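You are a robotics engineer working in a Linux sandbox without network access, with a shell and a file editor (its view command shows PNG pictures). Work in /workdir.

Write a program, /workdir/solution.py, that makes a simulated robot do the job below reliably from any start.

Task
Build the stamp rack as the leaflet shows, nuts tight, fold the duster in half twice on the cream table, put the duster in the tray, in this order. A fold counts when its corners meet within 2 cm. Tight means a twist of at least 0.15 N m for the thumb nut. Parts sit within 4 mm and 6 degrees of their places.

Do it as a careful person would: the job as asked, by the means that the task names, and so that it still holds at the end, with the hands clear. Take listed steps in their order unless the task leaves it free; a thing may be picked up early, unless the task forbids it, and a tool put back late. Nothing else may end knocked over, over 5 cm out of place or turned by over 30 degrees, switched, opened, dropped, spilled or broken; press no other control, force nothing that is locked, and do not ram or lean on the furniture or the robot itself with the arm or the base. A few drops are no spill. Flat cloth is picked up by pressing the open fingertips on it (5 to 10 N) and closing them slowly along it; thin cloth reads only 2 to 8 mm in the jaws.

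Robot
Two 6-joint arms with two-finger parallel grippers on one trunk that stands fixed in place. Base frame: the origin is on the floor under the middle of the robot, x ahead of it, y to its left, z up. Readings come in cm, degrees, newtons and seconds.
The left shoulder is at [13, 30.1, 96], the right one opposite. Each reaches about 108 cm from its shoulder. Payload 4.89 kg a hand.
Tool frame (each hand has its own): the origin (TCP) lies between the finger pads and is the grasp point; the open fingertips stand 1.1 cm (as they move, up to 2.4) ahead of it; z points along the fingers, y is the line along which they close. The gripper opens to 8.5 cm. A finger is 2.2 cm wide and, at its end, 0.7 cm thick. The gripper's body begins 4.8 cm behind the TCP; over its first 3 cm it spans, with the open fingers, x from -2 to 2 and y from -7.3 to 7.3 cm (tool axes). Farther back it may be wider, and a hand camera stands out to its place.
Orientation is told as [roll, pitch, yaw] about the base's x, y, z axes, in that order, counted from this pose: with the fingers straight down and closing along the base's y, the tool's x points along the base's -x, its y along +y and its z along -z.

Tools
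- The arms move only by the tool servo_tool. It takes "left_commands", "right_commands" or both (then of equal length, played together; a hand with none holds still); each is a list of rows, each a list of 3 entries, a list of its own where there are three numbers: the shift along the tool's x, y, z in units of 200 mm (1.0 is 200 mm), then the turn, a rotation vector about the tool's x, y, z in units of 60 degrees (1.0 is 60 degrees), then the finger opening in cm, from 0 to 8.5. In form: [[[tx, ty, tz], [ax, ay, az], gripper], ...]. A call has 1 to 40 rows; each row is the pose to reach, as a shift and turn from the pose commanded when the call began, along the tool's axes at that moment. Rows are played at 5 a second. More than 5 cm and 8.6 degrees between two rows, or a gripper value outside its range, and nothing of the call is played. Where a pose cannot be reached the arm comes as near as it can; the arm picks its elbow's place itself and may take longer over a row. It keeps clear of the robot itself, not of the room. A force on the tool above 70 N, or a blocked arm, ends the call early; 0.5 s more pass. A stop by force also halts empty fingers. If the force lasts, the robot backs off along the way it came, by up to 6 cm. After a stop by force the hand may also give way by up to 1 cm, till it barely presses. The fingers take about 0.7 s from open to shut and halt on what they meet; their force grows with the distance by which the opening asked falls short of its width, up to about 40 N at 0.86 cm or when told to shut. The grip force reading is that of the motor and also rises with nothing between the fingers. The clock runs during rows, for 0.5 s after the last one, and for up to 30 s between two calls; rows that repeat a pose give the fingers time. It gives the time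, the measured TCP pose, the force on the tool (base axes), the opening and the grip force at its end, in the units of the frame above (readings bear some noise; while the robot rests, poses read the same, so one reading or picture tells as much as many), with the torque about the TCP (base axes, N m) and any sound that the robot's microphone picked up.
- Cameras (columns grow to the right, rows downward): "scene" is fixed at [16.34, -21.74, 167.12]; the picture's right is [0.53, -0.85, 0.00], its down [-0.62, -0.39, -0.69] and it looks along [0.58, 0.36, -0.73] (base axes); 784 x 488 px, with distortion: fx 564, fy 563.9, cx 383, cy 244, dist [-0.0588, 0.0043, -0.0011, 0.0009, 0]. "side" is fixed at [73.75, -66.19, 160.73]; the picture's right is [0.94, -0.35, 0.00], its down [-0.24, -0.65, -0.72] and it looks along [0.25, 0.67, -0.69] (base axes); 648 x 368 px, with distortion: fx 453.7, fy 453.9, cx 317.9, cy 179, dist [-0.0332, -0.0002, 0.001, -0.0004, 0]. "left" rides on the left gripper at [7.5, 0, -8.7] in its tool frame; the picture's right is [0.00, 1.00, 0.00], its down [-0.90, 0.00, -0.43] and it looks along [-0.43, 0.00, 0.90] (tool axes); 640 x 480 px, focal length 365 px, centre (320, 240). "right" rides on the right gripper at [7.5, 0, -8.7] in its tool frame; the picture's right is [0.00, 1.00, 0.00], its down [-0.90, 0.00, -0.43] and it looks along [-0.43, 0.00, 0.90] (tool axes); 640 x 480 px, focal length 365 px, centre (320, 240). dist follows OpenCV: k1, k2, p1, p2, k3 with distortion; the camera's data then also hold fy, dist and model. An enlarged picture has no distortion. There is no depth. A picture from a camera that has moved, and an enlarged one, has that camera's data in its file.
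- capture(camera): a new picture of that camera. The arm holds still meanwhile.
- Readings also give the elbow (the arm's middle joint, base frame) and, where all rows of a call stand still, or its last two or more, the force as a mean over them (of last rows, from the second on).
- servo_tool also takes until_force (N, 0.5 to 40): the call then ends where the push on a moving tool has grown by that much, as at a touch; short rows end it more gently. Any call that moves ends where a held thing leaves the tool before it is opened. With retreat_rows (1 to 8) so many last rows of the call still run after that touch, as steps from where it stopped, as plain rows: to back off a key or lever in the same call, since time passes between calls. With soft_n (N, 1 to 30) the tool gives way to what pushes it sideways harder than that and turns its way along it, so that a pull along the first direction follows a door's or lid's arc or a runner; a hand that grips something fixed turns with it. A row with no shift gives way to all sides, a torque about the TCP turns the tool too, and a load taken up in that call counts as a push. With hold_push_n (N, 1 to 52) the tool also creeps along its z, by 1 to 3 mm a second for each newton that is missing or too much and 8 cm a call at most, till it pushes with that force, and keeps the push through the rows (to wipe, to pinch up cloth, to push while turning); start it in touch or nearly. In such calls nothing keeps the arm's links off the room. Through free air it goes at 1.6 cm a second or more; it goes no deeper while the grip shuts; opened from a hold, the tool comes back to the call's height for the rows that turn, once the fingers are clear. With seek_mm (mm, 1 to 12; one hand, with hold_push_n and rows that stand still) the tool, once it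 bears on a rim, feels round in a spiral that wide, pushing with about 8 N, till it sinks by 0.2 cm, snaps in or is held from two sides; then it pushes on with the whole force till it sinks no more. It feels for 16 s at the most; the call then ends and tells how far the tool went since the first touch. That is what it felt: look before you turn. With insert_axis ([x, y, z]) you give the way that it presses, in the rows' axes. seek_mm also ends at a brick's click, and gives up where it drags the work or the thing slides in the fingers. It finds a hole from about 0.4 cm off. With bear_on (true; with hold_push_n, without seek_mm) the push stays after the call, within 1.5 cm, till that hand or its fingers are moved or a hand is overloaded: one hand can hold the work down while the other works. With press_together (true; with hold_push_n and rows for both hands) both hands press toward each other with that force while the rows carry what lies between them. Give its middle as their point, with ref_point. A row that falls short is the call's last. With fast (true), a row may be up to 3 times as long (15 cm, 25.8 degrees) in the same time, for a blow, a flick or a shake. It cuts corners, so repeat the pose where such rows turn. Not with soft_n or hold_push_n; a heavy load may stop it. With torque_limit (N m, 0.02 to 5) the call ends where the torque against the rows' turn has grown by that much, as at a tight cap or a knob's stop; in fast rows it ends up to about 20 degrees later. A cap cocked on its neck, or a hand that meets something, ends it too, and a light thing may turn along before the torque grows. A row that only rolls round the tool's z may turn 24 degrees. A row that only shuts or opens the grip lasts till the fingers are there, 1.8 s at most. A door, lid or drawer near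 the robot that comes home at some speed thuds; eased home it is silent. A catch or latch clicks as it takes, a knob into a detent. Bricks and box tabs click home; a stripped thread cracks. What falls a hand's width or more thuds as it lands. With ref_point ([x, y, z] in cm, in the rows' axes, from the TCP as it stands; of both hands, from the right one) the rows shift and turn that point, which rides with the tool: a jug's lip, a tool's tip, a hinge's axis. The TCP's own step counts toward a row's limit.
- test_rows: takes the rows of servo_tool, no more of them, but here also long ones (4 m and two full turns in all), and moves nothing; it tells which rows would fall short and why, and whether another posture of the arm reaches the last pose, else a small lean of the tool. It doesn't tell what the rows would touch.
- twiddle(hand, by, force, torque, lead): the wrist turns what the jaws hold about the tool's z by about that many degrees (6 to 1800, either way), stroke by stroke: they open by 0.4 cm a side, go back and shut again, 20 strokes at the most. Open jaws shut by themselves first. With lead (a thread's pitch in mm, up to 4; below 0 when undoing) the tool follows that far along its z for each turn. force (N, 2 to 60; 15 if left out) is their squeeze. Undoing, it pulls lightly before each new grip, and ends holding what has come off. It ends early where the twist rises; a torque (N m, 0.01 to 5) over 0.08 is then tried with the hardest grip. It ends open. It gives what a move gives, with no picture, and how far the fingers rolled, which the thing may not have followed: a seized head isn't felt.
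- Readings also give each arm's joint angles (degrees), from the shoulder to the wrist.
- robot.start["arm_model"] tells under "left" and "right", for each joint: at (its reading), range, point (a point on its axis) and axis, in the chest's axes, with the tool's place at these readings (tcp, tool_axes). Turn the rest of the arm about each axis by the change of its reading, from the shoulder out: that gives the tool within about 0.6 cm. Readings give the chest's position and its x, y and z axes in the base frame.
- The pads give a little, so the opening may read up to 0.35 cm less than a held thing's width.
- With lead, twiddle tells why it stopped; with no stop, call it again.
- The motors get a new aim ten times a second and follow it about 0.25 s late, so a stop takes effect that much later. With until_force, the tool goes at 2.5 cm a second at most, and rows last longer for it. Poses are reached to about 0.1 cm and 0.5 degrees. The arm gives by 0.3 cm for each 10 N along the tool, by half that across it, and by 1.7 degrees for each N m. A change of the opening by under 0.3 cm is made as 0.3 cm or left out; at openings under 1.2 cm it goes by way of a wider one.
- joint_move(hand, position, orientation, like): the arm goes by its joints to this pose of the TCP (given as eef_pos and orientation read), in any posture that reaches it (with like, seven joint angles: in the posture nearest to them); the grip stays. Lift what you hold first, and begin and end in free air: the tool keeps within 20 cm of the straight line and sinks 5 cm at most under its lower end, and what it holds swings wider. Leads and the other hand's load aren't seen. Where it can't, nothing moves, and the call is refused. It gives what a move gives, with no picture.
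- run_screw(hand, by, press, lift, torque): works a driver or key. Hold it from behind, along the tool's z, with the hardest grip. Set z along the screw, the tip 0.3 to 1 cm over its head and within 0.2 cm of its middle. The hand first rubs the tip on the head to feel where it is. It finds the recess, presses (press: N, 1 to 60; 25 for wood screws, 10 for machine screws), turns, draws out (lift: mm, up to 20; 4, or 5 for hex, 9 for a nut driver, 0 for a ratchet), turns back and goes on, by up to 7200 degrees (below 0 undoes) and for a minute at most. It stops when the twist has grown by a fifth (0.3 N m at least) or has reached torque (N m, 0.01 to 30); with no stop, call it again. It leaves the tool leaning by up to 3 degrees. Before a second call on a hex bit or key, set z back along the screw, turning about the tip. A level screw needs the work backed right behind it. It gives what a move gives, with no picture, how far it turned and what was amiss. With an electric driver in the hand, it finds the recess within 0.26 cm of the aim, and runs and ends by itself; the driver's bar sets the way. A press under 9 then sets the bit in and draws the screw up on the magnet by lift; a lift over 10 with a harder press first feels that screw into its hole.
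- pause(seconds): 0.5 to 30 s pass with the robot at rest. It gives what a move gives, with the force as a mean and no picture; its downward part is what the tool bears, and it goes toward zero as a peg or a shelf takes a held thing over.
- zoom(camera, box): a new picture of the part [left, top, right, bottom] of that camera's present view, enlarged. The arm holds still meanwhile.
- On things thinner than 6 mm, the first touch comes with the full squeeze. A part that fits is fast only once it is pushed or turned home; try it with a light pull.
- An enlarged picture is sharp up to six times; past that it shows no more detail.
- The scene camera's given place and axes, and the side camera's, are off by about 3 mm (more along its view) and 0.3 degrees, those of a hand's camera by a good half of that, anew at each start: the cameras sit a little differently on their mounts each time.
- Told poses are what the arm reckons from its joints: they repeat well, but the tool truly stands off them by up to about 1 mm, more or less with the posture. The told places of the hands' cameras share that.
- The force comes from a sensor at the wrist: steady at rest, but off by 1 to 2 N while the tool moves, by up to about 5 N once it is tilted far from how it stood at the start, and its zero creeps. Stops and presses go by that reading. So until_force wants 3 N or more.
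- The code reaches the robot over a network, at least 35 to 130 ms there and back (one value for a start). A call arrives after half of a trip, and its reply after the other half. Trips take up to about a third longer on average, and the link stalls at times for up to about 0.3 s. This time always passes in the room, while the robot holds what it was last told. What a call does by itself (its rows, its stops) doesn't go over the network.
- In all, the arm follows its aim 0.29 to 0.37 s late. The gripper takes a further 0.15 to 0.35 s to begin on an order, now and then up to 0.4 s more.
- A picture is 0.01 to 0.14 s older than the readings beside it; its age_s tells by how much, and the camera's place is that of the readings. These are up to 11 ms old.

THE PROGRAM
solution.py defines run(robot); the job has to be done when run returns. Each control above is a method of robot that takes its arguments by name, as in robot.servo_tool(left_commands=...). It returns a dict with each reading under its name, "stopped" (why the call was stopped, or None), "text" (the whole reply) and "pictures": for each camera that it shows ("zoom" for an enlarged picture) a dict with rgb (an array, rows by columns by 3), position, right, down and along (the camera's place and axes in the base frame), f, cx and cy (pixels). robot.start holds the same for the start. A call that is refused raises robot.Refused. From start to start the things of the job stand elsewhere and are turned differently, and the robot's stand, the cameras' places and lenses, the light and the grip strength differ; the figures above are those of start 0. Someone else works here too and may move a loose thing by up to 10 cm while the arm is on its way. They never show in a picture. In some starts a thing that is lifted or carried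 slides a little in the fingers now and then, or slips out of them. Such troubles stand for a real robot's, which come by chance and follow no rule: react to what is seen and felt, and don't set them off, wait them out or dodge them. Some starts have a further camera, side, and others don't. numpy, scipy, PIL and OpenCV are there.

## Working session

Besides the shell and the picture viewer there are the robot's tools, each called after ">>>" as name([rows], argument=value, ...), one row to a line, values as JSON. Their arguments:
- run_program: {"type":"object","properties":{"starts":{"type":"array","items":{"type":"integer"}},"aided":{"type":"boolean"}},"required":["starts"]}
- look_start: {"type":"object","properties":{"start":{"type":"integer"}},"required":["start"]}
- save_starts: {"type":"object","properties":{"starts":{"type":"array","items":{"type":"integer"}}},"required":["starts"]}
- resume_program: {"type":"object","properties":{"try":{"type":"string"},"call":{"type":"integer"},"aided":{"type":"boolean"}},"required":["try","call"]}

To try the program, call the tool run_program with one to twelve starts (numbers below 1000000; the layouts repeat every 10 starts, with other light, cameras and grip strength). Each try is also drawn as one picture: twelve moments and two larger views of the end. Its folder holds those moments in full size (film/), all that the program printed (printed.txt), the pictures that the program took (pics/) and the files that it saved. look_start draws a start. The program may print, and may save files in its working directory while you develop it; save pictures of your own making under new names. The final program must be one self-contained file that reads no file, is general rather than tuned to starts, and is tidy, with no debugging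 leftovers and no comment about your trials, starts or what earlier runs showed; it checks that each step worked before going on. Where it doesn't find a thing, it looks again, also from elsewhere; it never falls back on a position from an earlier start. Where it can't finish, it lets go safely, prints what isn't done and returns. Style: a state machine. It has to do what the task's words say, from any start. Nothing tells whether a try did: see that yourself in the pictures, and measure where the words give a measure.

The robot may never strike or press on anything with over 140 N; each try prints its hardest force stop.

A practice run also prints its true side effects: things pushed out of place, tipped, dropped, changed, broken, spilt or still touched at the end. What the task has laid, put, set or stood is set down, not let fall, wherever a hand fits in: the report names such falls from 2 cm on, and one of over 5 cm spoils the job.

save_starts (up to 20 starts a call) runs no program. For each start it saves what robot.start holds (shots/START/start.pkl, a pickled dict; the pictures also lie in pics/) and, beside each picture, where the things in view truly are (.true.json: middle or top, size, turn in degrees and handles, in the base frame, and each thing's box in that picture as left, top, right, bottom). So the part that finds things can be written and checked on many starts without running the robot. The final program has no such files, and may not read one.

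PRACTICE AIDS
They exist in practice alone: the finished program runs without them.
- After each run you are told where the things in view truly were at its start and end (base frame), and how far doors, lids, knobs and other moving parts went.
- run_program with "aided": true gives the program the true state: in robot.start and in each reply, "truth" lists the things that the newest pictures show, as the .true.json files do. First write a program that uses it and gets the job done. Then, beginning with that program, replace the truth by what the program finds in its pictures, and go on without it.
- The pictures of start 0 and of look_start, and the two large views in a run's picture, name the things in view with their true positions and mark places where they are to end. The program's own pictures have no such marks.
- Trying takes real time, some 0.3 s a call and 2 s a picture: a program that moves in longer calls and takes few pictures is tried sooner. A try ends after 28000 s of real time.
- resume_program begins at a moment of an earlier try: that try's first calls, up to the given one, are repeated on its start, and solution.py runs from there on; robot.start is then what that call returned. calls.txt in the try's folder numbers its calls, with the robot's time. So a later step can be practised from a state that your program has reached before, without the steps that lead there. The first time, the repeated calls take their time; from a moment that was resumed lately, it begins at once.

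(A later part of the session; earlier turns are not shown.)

```bash
cd /workdir && ls && wc -l src/*
```

```text
build.py
core.py
cs.py
dev.py
dev_a.py
dev_c.py
dev_e1.py
dev_e2.py
dev_e3.py
dev_e4.py
dev_e5.py
dev_f1.py
dev_f2.py
dev_f3.py
dev_g.py
dev_log.py
ed.py
exp1.py
last.sh
lib0.py
mont.py
pick.py
pics
runs
sh.py
shots
show_truth.py
solution.py
src
start0
tmp
v.sh
vis.py
    28 src/00_head.py
   109 src/10_geom.py
   196 src/15_shapes.py
   276 src/20_arm.py
   258 src/30_vision.py
   202 src/40_bench.py
   296 src/50_plan.py
   266 src/60_handling.py
   330 src/70_rack.py
   121 src/75_outline.py
   297 src/80_cloth.py
   209 src/85_fold.py
   172 src/90_job.py
  2760 total
```

```bash
cd /workdir && cat src/80_cloth.py
```

```text
# ---------------------------------------------------------------- handling cloth

LONG, SHORT, LAYER = 35.4, 24.3, 0.12
GATHER = 5.0


class Pinch(namedtuple("Pinch", "mark offset inward spins")):
    """Where and how to pinch up cloth.

    mark: a tip of the outline; offset: from there to the middle between the open fingertips; inward: the direction
    toward the rest of the cloth; spins: the yaws that the hand may take, counted from that direction.
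    """

    @property
    def point(self):
        return self.mark + self.offset

    @property
    def scoops(self):
        """Whether the outer finger pushes the cloth's edge up against the inner one, which stays where it is."""
        return self.spins == ACROSS

    def drift(self, closing):
        """How the hand moves while the fingers close by so much."""
        return self.inward * closing / 2 * self.scoops


def tip_pinch(tip):
    return Pinch(tip.point, 3.2 * tip.inward, tip.inward, (0, 180))


def corner_pinch(tip):
    return Pinch(tip.point, 0.5 * tip.inward, tip.inward, ACROSS)


def tips_at(point, yaw=0.0, lean=0.0, toward=0.0):
    """Like hand_pose, with the shut fingertips at the point."""
    return hand_pose(point, yaw, lean, toward) @ pose(-Z * fingertip(0))


class ClothHandler:
    """Finds, grips, shakes and lays down the duster with both hands."""

    def __init__(self, rig, bench):
        self.rig, self.bench = rig, bench
        self.left, self.right = self.arms = rig.left, rig.right
        self.tray = Part("tray", "blue")
        self.front = None
        # For each hand that holds the duster, its yaw while the duster hangs between the two.
        self.holding = {}

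    @property
    def lane(self):
        """The right and left end of the free stretch of table between the tray and the board."""
        left = self.bench.board.cloud[:, 1].min()
        return max(left - 46, -999 if self.tray.pose is None else self.tray.cloud[:, 1].max()), left

    @property
    def span(self):
        """The distance between the fingertips of the two hands."""
        return norm(self.left.tip - self.right.tip)

    def side(self, arm):
        return 1 if arm is self.left else -1

    def other(self, arm):
        return self.right if arm is self.left else self.left

    def travel(self, goals, opening):
        """Take empty hands to their poses, over the rack's height; an idle hand gets out of the way."""
        ways = {}
        for arm in filter(lambda arm: arm not in self.holding, self.arms):
            y = self.lane[1] + 8 if arm is self.left else self.lane[0] - 20
            goal = goals.get(arm, hand_pose((self.front - 1, y, TABLE + 24)))
            height = max(min(arm.aim[2, 3], goal[2, 3]), TABLE + 18)
            ends = [shifted(end, Z * max(height - end[2, 3], 0)) for end in (arm.aim, goal)]
            far = norm((goal[:3, 3] - arm.aim[:3, 3])[:2]) > 6
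            ways[arm] = [arm.drawn_in(frame) for frame in (ends if far else [arm.aim, goal]) + [goal]]
        self.rig.follow(self.rig.together(ways, 4.5, opening, rest=1))

    def carry(self, ways, step=3.0, rest=1):
        """Take the hands through their poses and check that they still hold the duster."""
        try:
            self.rig.follow(self.rig.together(ways, step, rest=rest))
        finally:
            self.note("carry", *[f"{arm.side} {arm.opening} {arm.force}" for arm in self.holding], "")  #DEV
            self.check_hold()

    def check_hold(self):
        held = {arm: yaw for arm, yaw in self.holding.items() if arm.opening > 0.4 * LAYER}
        if len(held) < len(self.holding):
            self.holding = held
            raise Slipped("the duster is not in the fingers")

    def outline(self, view, z=TABLE + 0.2):
        rack = [part for part in self.bench.known() if part.colour in ("walnut", "red")]
        try:  #DEV
            outline = None; outline = Outline(view, "red", z, rack)  #DEV
        finally:  #DEV
            self.draw(view, outline)  #DEV
        return Outline(view, "red", z, rack)

    def look_down(self, arm, x, y, height):
        """A picture from above a place, which is so far beyond the table's front edge."""
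        self.travel({arm: hand_pose((self.front + x, y, TABLE + height))}, WIDE)
        return self.rig.look(arm)

    def find_front(self):
        """Measure where the table's front edge is."""
        self.front, y = self.bench.limits[0][0], np.mean(self.lane)
        self.front = table_edge(self.look_down(self.left, 6, y, 30), (self.front, y))
        self.note("front", self.front)  #DEV

    def find_tray(self, attempt=0):
        y = self.bench.board.middle[1] - 70 + (0, -12, 12)[attempt % 3]
        self.update_tray(self.look_down(self.right, 16, y, 44), level((self.front + 20, y, TABLE)), 0.6)

    def update_tray(self, view, guess, share):
        """Find the tray in a view that shows at least some share of it. Returns how far it is from the guess."""
        frame, shown = find_square(view, "blue", TRAY_SIDE, shifted(guess, TRAY_RIM * Z), 20)
        self.note("tray", frame[:3, 3], bearing(frame[:3, 0]), shown); self.draw(view, None)  #DEV
        if shown < share:
            raise Setback("the tray is not in sight")
        self.tray.pose = shifted(frame, -TRAY_RIM * Z)
        self.bench.fixtures = [self.tray]
        return norm(apply(self.tray.pose, self.tray.shape.hull) - apply(guess, self.tray.shape.hull)).max()

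    def pinch_pose(self, arm, pinch):
        """The cost and the pose of the hand that makes a pinch most easily, or None."""
        pressing = [pinch.inward] if pinch.scoops else [cross(Z, pinch.inward), cross(pinch.inward, Z)]
        if min(pinch.point[0] + GATHER / 2 * finger[0] for finger in pressing) < self.front + 0.5:
            return None
        planner, space, options, inward = Planner(self.bench, arm), Space(self.bench), [], bearing(pinch.inward)
        for spin, slant in itertools.product(pinch.spins, (0, 12, -12, 24, -24, 36, -36)):
            frame = hand_pose(pinch.point, inward + spin, 1.3 * pinch.scoops, inward) @ pose(0, turn(Y * slant))
            frame = frame @ pose((0.75 * np.sign(slant), 0, -fingertip(GATHER)))
            way = [shifted(frame, by) for by in (0.6 * Z, 0.6 * Z + pinch.drift(GATHER), 7 * Z)]
            strains = [planner.strain(at) for at in way]
            if None not in strains and all(space.admits_hand(arm, at, GATHER, 0.5) for at in way):
                options.append((max(strains) + abs(slant) / 2, frame))
        return min(options, key=lambda option: option[0], default=None)

    def pinch_poses(self, pinches):
        options = {arm: self.pinch_pose(arm, pinch) for arm, pinch in pinches.items()}
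        if None in options.values():
            raise Setback("the hand cannot get at the duster there")
        return {arm: frame for arm, (_, frame) in options.items()}

    def pinch(self, pinches):
        """Press the open fingertips on the cloth and close them slowly along it."""
        frames = self.pinch_poses(pinches)
        self.carry({arm: [shifted(frame, 1.5 * Z)] for arm, frame in frames.items()}, 2.5, 0)
        self.rig.play(self.rig.together({arm: [shifted(frame, -0.2 * Z)] for arm, frame in frames.items()}, 0.45),
                      until_force=6)
        self.note("touch", *[f"{arm.side} {arm.force} {arm.torque} {arm.position - frames[arm][:3, 3]} {lean_and_yaw(arm.pose)[0]}" for arm in pinches])  #DEV
        for _ in range(4):
            tracks = {}
            for arm, pinch in pinches.items():
                first = min(arm.opening, GATHER)
                gaps = [first] * 5 + list(np.linspace(first, min(first, 0.9), 11)) + [0.0]
                tracks[arm] = [(shifted(arm.aim, pinch.drift(first - gap))
                                @ pose(Z * (fingertip(first) - fingertip(gap))), order)
                               for gap, order in zip(gaps, gaps[1:] + [0.0])]
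            if not self.rig.play(tracks, hold_push_n=8):
                break
        self.note("pinched", *[f"{arm.side} {arm.opening} {arm.force} {arm.position} {norm(lean_and_yaw(arm.aim)[0]):.0f}" for arm in pinches])  #DEV
        for arm, pinch in pinches.items():
            spin = wrap(lean_and_yaw(arm.aim)[1] - bearing(pinch.inward))
            self.holding[arm] = spin if pinch.scoops else spin - 90 * self.side(arm)
        self.carry({arm: [shifted(arm.aim, 2.0 * Z + 0.6 * pinch.inward)] for arm, pinch in pinches.items()}, 1.0)

    def take(self, pinches, within=3.0):
        """Go to the pinches, set them right by a look from close by, and make them."""
        height = max(7.0, *(norm(pinch.offset) - 3 for pinch in pinches.values()))
        self.travel({arm: shifted(frame, height * Z) for arm, frame in self.pinch_poses(pinches).items()}, GATHER)
        self.pinch({arm: pinch._replace(mark=self.outline(self.rig.look(arm)).tip_near(pinch.mark, within).point)
                    for arm, pinch in pinches.items()})

    def clamp(self, arm, y, yaw, layers):
        """Grip the layers that stick out over the table's front edge, with one finger under them."""
        shut, gaps = tips_at((self.front - 0.2, y, TABLE + 0.1), yaw, 55), (7, 6, 5, 4, 3, 2, 1.2, 0, 0, 0)
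        frames = [shifted(shut @ pose(Z * (fingertip(0) - fingertip(gap))), X * abs(shut[0, 1]) * gap / 2)
                  for gap in gaps]
        self.rig.move(arm, [shifted(shut, (-10, -14, 8))], 4.5, gaps[0])
        self.carry({arm: [shifted(frames[0], (-7, 0, -1)), frames[0]]})
        self.draw(self.rig.look(arm), None)  #DEV
        self.rig.play({arm: zip(frames, gaps[1:] + (0,))})
        self.note("clamped", arm.opening, arm.force); self.draw(self.rig.look(arm), None)  #DEV
        self.holding[arm] = yaw
        self.check_hold()
        if arm.opening < (layers - 0.6) * LAYER:
            raise Setback("the duster's corners do not all lie together")

    def catch(self, arm):
        """Take the lowest tip of the duster while it hangs from the other hand. Returns whether the fingers got it."""
        tip, views = at_height(self.other(arm).tip, TABLE + 36), []
        toward = arm.outward(tip) + 8 * self.side(arm)
        for yaw in (toward, toward - 15, toward + 15):
            eye = at_height(tip - 24 * heading(yaw), max(tip[2] - 2, TABLE + 14))
            self.travel({arm: hand_pose(eye, yaw, 65, yaw) @ pose(-CAMERA)}, WIDE)
            self.check_hold()
            views.append(self.rig.look(arm))
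            self.draw(views[-1], None)  #DEV
            tip = lowest_point(views[1:] or views, "red", tip)
        way = [hand_pose(tip + 1.4 * Z - back * heading(toward), toward, 80, toward) for back in (9.0, 0.5)]
        if not all(arm.reaches(frame) and Space(self.bench).admits_hand(arm, frame, WIDE, 0.5) for frame in way):
            raise Setback("the hand cannot get at the duster's lowest tip")
        self.carry({arm: way}, 2.5, 2)
        self.rig.set_grip(arm, 0.0)
        self.note("caught", arm.opening, self.span)  #DEV
        if arm.opening < 0.4 * LAYER:
            self.rig.move(arm, way[:1], grip=WIDE)
            return False
        self.holding[arm] = -90 * self.side(arm)
        return True

    def let_go(self, *arms):
        """Open these hands, or all that hold the duster, and draw them back."""
        arms = arms or list(self.holding)
        self.holding = {arm: yaw for arm, yaw in self.holding.items() if arm not in arms}
        self.rig.play({arm: [(arm.aim, gap) for gap in (1.3, 1.5, 2.9, 4.4, 5.8, 5.8)] for arm in arms})
        self.carry({arm: [arm.drawn_in(arm.aim @ pose(-6 * Z))] for arm in arms}, 2.0, 0)

    def slip_off(self, arm, *shifts):
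        """Open a hand a little and draw it off the cloth's edge."""
        del self.holding[arm]
        self.rig.set_grip(arm, 1.7)
        self.carry({arm: [arm.drawn_in(shifted(arm.aim, shift)) for shift in shifts]}, 1.5, 0)

    def reaching(self, arm, point, yaw=None, spare=1.0):
        """The pose with the shut fingertips at a point, leant outward no more than the arm's length demands."""
        yaw = self.holding[arm] if yaw is None else yaw
        for lean, twist in itertools.product(range(0, 80, 5), (0, 15, -15)):
            frame = tips_at(point, yaw + twist, lean, arm.outward(point))
            if arm.reaches(frame, spare):
                break
        return frame

    def shake(self, arm):
        """Swing a hand to and fro, so that folds fall out of what hangs from it."""
        shifts = (7, 7, -7, -7) * 3 + (0,) * 4
        self.rig.play({arm: [(shifted(arm.aim, shift * Y), 0.0) for shift in shifts]}, fast=True)

    def abreast(self, x, height, span):
        """The poses of both hands side by side over the lane, so far beyond the table's front edge."""
        y = min(np.mean(self.lane), self.lane[1] - span / 2 - 3)
        return {arm: self.reaching(arm, (self.front + x, y + self.side(arm) * span / 2, TABLE + height))
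                for arm in self.arms}

    def carry_both(self, stages, step=3.0, rest=1):
        self.carry({arm: [stage[arm] for stage in stages] for arm in self.arms}, step, rest)

    def stretch(self, height, widest):
        """Lift the duster between both hands and draw it just taut. Returns the hands' distance."""
        raised = {arm: arm.drawn_in(shifted(arm.aim, Z * max(TABLE + 10 - arm.tip[2], 0))) for arm in self.arms}
        self.carry_both([raised, self.abreast(15, height, max(self.span - 2.5, 21))], 4.0)
        apart = {arm: [frame] for arm, frame in self.abreast(15, height, widest).items()}
        self.rig.play(self.rig.together(apart, 0.25), until_force=4)
        self.check_hold()
        pull = max(self.right.force[1] - self.left.force[1], 0) / 2
        span = self.span - min(pull / 6, 1.5)
        self.note("taut", self.span, pull, span)  #DEV
        self.carry_both([self.abreast(15, height, span - 0.6)], rest=0)
        return span

    def draw_on(self, span, farthest):
        """Draw what hangs between the hands over the table's front edge, which wipes it smooth, and lay it down.

        The hands go so many cm beyond the edge, or as far as the rack and the tray leave room for them.
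        """
        space = Space(self.bench)
        for last, low in itertools.product(np.arange(farthest, min(farthest - 0.1, 15), -0.5), (1.2, 2.8)):
            if all(space.admits_hand(arm, shifted(frame, up * Z), GATHER + 0.8, 0.7) for up in (0, 3, 6)
                   for arm, frame in self.abreast(last, low, span).items()):
                break
        else:
            raise Setback("there is no room to lay the duster down")
        self.note("last", last, low)  #DEV
        way = (-11, self.left.tip[2] - TABLE - 1), (-11, 13), (-5.5, 7), (last - 5, 4), (last, low)
        stages = [self.abreast(x, height, span) for x, height in way]
        self.carry_both(stages[:3], 3.5, 0)
        self.carry_both(stages[3:], 2.0)

    def set_down(self):
        """Lay whatever the hands hold on the lane, well clear of the table's edge, and let go."""
        if len(self.holding) > 1:
            self.let_go(self.right)
        self.travel({}, WIDE)
        for arm in list(self.holding):
            height = max(arm.tip[2], TABLE + 6)
            way = [(self.front + x, np.mean(self.lane), z) for x, z in ((14, height), (19, TABLE + 3))]
            self.carry({arm: [self.reaching(arm, point) for point in [at_height(arm.tip, height), *way]]})
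            self.let_go()

    def note(self, *a): pass  #DEV
    def draw(self, *a): pass  #DEV
    def probe(self, *a): pass  #DEV
```

```bash
cd /workdir && cat src/85_fold.py src/90_job.py
```

```text
# ---------------------------------------------------------------- the duster

# How far the folded duster's corners stick out over the table's edge, so that a finger gets under them.
OVERHANG = 2.0


def long_edge(outline):
    """The two corners of the near long edge, if that shows clearly."""
    def flaws(pair):
        a, b = pair
        return (outline.bend(a, b)[1] + abs(norm(a.point - b.point) - LONG)
                + sum(abs(tip.angle - 90) + abs(tip.sharpness - 80) for tip in pair) / 30)

    pairs = [(a, b) for a, b in outline.corner_pairs(31, LONG + 1.5)
             if outline.bend(a, b)[1] < 4.5 and outline.across(a, b)[0] > 0.6 and outline.area > 0.58 * LONG * SHORT]
    return min(pairs, key=flaws, default=None)


def flat_depth(outline):
    """How far from its near long edge the duster lies quite flat and in one layer."""
    edge = long_edge(outline)
    if edge is None or outline.area < 0.82 * LONG * SHORT:
        return 0.0
    a, b = edge
    if norm(a.point - b.point) < LONG - 1.3 or outline.bend(a, b)[1] > 1.5:
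        return 0.0
    for reach in np.arange(0, SHORT, 0.5):
        if max(abs(outline.depth(tip.point + reach * outline.across(a, b))) for tip in edge) > 1.6:
            return reach
    return SHORT


def check_size(outline, length, width, slack):
    """It is a setback unless the outline is a full rectangle of about this size."""
    if (max(abs(outline.length - length), abs(outline.width - width)) > slack
            or outline.area < (length - slack / 2) * (width - slack / 2)):
        raise Setback(f"the folded duster is out of shape ({outline.length:.1f} by {outline.width:.1f} cm)")


class Folder(ClothHandler):
    """Spreads the duster out, folds it twice and lays it in the tray."""

    def __init__(self, rig, bench):
        super().__init__(rig, bench)
        self.tried = []
        self.doubled = False

    def survey(self, attempt=0):
        """The whole outline of the duster on the table; the hand looks from several places if it has to."""
        lookouts = [(12, 0), (22, 0), (4, 0), (16, -20), (16, 20)]
        for x, y in lookouts[attempt % 2:]:
            try:
                outline = self.outline(self.look_down(self.left, x, np.mean(self.lane) + y, 46))
            except Setback:
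                continue
            if outline.free.mean() > 0.98:
                return outline
        raise Setback("the duster is not in sight")

    def easiest_pinch(self, outline):
        """The pinch at the tip that is most like a corner and handy for the left hand.

        Tips that failed before come last. A duster that is still folded is scooped up by its top layer.
        """
        options = []
        for tip in outline.tips:
            pinch = corner_pinch(tip) if self.doubled else tip_pinch(tip)
            option = self.pinch_pose(self.left, pinch)
            if option:
                cost = 5 * tip.point[0] * self.doubled + 100 * sum(norm(tip.point - point) < 3 for point in self.tried)
                options.append((cost + option[0] / 5 + abs(tip.angle - 100) + abs(tip.sharpness - 73), pinch))
        if not options:
            self.doubled = False
            raise Setback("the hand cannot get at any tip of the duster")
        return min(options, key=lambda option: option[0])[1]

    def pick_up(self, pinch):
        """Lift the duster off the table by a tip, with the left hand."""
        arm = self.left
        self.tried.append(pinch.mark)
        self.take({arm: pinch}, 4.0)
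        self.tried, self.doubled = [], False
        start = at_height(arm.position, TABLE + 22) - 6 * heading(arm.outward(arm.position))
        self.carry({arm: [self.reaching(arm, start, lean_and_yaw(arm.aim)[1], 5.0)]}, 4.0, 0)

    def dangle(self, arm):
        """Let the duster hang clear of the table from one hand."""
        self.carry({arm: [self.reaching(arm, (self.front + 14, self.lane[1] - 30, TABLE + 57), spare=5.0)]}, 4.0)
        self.probe()  #DEV

    def hand_over(self, giver):
        """Bring the upper hand down beside the lower one and let the duster swing over to that."""
        point = self.other(giver).tip + max(self.span, 20) * (0.75 * self.side(giver) * Y + 0.45 * Z)
        self.carry({giver: [self.reaching(giver, point)]}, 4.0, 0)
        self.let_go(giver)

    def lay_by_diagonal(self):
        """Lay the duster down doubled between two opposite corners, with its other two corners as peaks."""
        self.draw_on(self.stretch(29, 42) - 0.3, 23)
        self.let_go(self.right)

    def upper_peak(self):
        """The free corner of the doubled duster's upper layer, and whether a long edge joins it to the left hand."""
        outline = self.outline(self.look_down(self.right, 12, np.mean(self.lane) - 14, 46))
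        pairs = [(a, b) for a, b in outline.corner_pairs(7, 25, 145) if max(a.point[0], b.point[0]) < self.front + 14]
        if not pairs:
            raise Setback("the doubled duster does not show its two free corners")
        peaks = min(pairs, key=lambda pair: sum(tip.point[0] for tip in pair))
        notch = outline.bend(*peaks)[0]
        view = self.rig.look_at(self.right, [notch + 3 * X], 8.0)
        left, right = (hem_strength(view, notch, notch - tip.point) for tip in peaks)
        self.note("hems", 1000 * left, 1000 * right); self.draw(view, None)  #DEV
        return peaks[int(right > left)], right > left

    def edge_pinches(self, outline):
        """Pinches at both corners of the near long edge, if that shows and the hands can get at it."""
        pinches = dict(zip(self.arms, map(corner_pinch, long_edge(outline) or ())))
        return pinches if all(self.pinch_pose(*entry) for entry in pinches.items()) else {}

    def lay_open(self, pinches):
        """Take hold of a long edge by its corners, hang the duster by it and lay it down."""
        self.take(pinches)
        self.draw_on(self.stretch(33, 35), 26)
        self.let_go()

    def fold_lengthwise(self, outline):
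        """Lift the open duster by the middles of its short edges, so that it hangs doubled, and lay it down so.

        The left hand keeps hold of its end of the crease.
        """
        a, b = long_edge(outline)
        across, pinches = outline.across(a, b), {}
        for arm, tip, other, spins in ((self.left, a, b, (0,)), (self.right, b, a, (0, 180))):
            inward, inset = unit(other.point - tip.point), 1.8 - outline.depth(tip.point + SHORT / 2 * across)
            pinches[arm] = Pinch(tip.point, SHORT / 2 * across + inset * inward, inward, spins)
        self.take(pinches, 2.0)
        self.doubled = True
        self.draw_on(self.stretch(19, 34), (SHORT - GATHER) / 2 + 0.3 - OVERHANG)
        self.let_go(self.right)

    def ends(self, outline):
        """Where the right and the left end of the folded duster cross the table's front edge."""
        crossing = outline.points[np.abs(outline.points[:, 0] - self.front - 0.8) < 0.6, 1]
        if len(crossing) == 0:
            raise Setback("the folded duster does not reach the table's edge")
        return crossing.min(), crossing.max()

    def look_at_strip(self):
        outline = self.outline(self.look_down(self.right, 6, self.left.tip[1] - 27, 32))
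        self.report("strip", outline)  #DEV
        check_size(outline, LONG + 0.3, SHORT / 2, 1.4)
        return self.ends(outline)

    def fold_across(self, right_end, left_end):
        """Turn the strip's left end over onto its right end, by the crease and by the two corners."""
        left, right = self.arms
        self.clamp(right, left_end - 1.6, 90, 2)
        starts = {arm: at_height(arm.tip, TABLE + 1.5) for arm in self.arms}
        shifts = {arm: np.array([0.3 * (arm is right), right_end + left_end + 0.4 - 2 * arm.tip[1], 0.3])
                  for arm in self.arms}
        yaws, stages = {left: lean_and_yaw(left.aim)[1], right: 90}, []
        for share, height, lean, angle in ((0.03, 3, 0, 15), (0.15, 6, 10, 55), (0.37, 8, 20, 110),
                                           (0.6, 7, 20, 150), (0.85, 3, 20, 175), (1, 0, 20, 180)):
            stages.append({arm: tips_at(starts[arm] + share * shifts[arm] + height * Z,
                                        yaws[arm] + self.side(arm) * angle, -lean if arm is left else 55)
                           for arm in self.arms})
        self.carry_both(stages, 1.5, 2)
        self.draw(self.rig.look(left), None)  #DEV
        self.slip_off(right, (-4, 0, 0), (-8, 0, 4))
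        self.slip_off(left, (3, 0, 0.3), (4, 0, 6))

    def look_at_packet(self):
        outline = self.outline(self.look_down(self.left, 8, self.left.tip[1] + 7, 18), TABLE + 0.5)
        self.report("packet", outline)  #DEV
        check_size(outline, LONG / 2, SHORT / 2 + 0.2, 1.6)
        return self.ends(outline)

    def over_tray(self, back, height, lean):
        """The right hand's pose on the line along which it lays the folded duster in the tray."""
        toward = wrap(self.tray.yaw - 15, 90) + 15
        point = apply(level(self.tray.pose[:3, 3], toward), (-2.2, -6.8, height) + back * heading(55))
        return tips_at(point, toward - 90, lean, toward)

    def put_in_tray(self, right_end):
        """Take the folded duster by its four corners, so that they stay together, and lay it in the tray."""
        arm = self.right
        self.find_tray()
        self.clamp(arm, right_end + 1.8, -90, 4)
        self.carry({arm: [tips_at(arm.tip + (4, 5, 10), -90, 40), tips_at(arm.tip + (8, 5, 24), -90, 25)]}, 2.0, 0)
        for _ in range(4):
            self.carry({arm: [self.over_tray(19, 25, 25)]}, 2.5, 2)
            if self.update_tray(self.rig.look(arm), self.tray.pose, 0.02) < 2.5:
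                break
        self.carry({arm: [self.over_tray(*stage) for stage in ((19, 20, 25), (13.5, 14, 30), (6, 8, 38), (0, 2.7, 42))]},
                   1.5)
        self.draw(self.rig.look(arm), None)  #DEV
        self.slip_off(arm, -8 * arm.aim[:3, 2])

    def look_in_tray(self):
        x, y = self.tray.middle[:2]
        view = self.look_down(self.right, x - self.front, y, 32)
        self.update_tray(view, self.tray.pose, 0.1)
        outline = self.outline(view, TABLE + 0.9)
        self.report("tray", outline)  #DEV
        if np.abs(apply(inverse(self.tray.pose), outline.points)[:, :2]).max() > TRAY_SIDE / 2 + 1.5:
            raise Setback("the duster hangs over the tray's rim")
        check_size(outline, LONG / 2, SHORT / 2 + 0.2, 2.4)

    def report(self, *a): pass  #DEV
# ---------------------------------------------------------------- the job

class Job:
    """The state machine. Each state is a method that returns the next state, or None at the end.

    A state that raises a Setback leads to the fallback state, until the setbacks outnumber the patience.
    """

    def __init__(self, robot):
        self.rig = Rig(robot)
        self.builder = Builder(self.rig, self.rig.left)
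        self.folder = Folder(self.rig, self.builder.bench)
        self.undone = ["build the stamp rack", "fold the duster twice", "put the duster in the tray"]
        self.fallback, self.patience, self.setbacks = self.prepare, 8, 0
        self.outline = self.pinches = self.ends = None
        self.catches = self.spreads = 0

    def run(self, state):
        while state:
            self.trace(state.__name__)  #DEV
            try:
                state = state()
            except Setback as setback:
                print(f"{state.__name__}: {setback}")
                self.setbacks += 1
                if self.setbacks <= self.patience:
                    state = self.fallback
                else:
                    state = self.give_up if self.setbacks <= self.patience + 3 else None
        print(f"Not done: {', '.join(self.undone)}." if self.undone else "The job is done.")

    def prepare(self):
        rig = self.rig
        for arm in (rig.left, rig.right):
            rig.calibrate(arm)
        rig.move(rig.right, [hand_pose((52, -25, TABLE + 28))])
        self.fallback = self.regroup
        return self.survey

    # The rack

    def regroup(self):
        self.builder.rise(4.0)
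        self.builder.check_hold()
        if self.builder.load:
            self.builder.put_aside()
        return self.survey

    def survey(self):
        self.builder.survey(max(self.setbacks - 1, 0))
        return self.check_rack if self.builder.filled or self.setbacks else self.place_base

    def place_base(self):
        self.builder.prepare_site()
        return self.assemble

    def assemble(self):
        index = self.builder.open_places[0]
        self.builder.fit(index)
        self.setbacks = 0
        return self.check_rack if PLACES[index].kind == "nut" or not self.builder.open_places else self.assemble

    def check_rack(self):
        self.builder.review(max(self.setbacks - 1, 0))
        if not self.builder.open_places:
            return self.leave_rack
        return self.assemble if self.builder.filled or self.builder.unfinished else self.place_base

    def leave_rack(self):
        del self.undone[0]
        self.builder.bench.heaps = np.zeros((0, 3))
        self.fallback, self.patience, self.setbacks = self.measure_table, 20, 0
        return self.measure_table

    # Spreading the duster: hung by any point, its lowest tip is a corner; hung by a corner, it is the opposite one.

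    def measure_table(self):
        self.folder.find_front()
        self.folder.find_tray(self.setbacks)
        self.fallback = self.set_duster_down
        return self.inspect_duster

    def set_duster_down(self):
        self.folder.set_down()
        return self.inspect_duster

    def inspect_duster(self):
        folder = self.folder
        self.outline = folder.survey(self.setbacks)
        folder.report(f"view {flat_depth(self.outline):.0f}", self.outline)  #DEV
        self.pinches = folder.edge_pinches(self.outline) if self.spreads < 5 else {}
        if flat_depth(self.outline) >= (SHORT if self.pinches and self.spreads < 3 else SHORT - 4):
            return self.fold_once
        if self.pinches:
            return self.spread
        self.pinches = {folder.left: folder.easiest_pinch(self.outline)}
        return self.lift_duster

    def lift_duster(self):
        self.folder.pick_up(self.pinches[self.folder.left])
        self.catches = self.spreads = 0
        return self.catch_corner

    def catch_corner(self):
        folder = self.folder
        upper, = folder.holding
        self.catches += 1
        if self.catches > 6:
            raise Setback("the duster does not hang by a corner")
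        folder.dangle(upper)
        if self.catches > 2:
            folder.shake(upper)
        if not folder.catch(folder.other(upper)):
            return self.catch_corner
        if self.catches > 1 and folder.span > (LONG - 0.5 if self.catches < 5 else SHORT):
            return self.find_long_edge
        folder.hand_over(upper)
        return self.catch_corner

    def find_long_edge(self):
        folder = self.folder
        folder.doubled = max(arm.opening for arm in folder.arms) > 2.5 * LAYER
        folder.lay_by_diagonal()
        peak, joined = folder.upper_peak()
        if joined:
            self.pinches = {folder.right: corner_pinch(peak)}
            return self.spread
        folder.let_go()
        self.setbacks += 1
        self.pinches = {folder.left: tip_pinch(peak)}
        return self.lift_duster if self.setbacks <= self.patience else self.give_up

    def spread(self):
        self.spreads += 1
        self.folder.lay_open(self.pinches)
        return self.inspect_duster

    # Folding the duster and putting it away

    def fold_once(self):
        self.folder.fold_lengthwise(self.outline)
        self.ends = self.folder.look_at_strip()
        return self.fold_twice

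    def fold_twice(self):
        self.folder.fold_across(*self.ends)
        self.ends = self.folder.look_at_packet()
        return self.stow

    def stow(self):
        self.folder.put_in_tray(self.ends[0])
        self.folder.look_in_tray()
        self.undone = []
        self.fallback = self.stand_clear
        return self.stand_clear

    def stand_clear(self):
        self.folder.travel({}, WIDE)

    def give_up(self):
        """Set down whatever is in the hands."""
        if self.folder.front is None:
            self.regroup()
        else:
            self.folder.set_down()

    def trace(self, *a): pass  #DEV


def run(robot):
    job = Job(robot)
    job.run(job.prepare)
```

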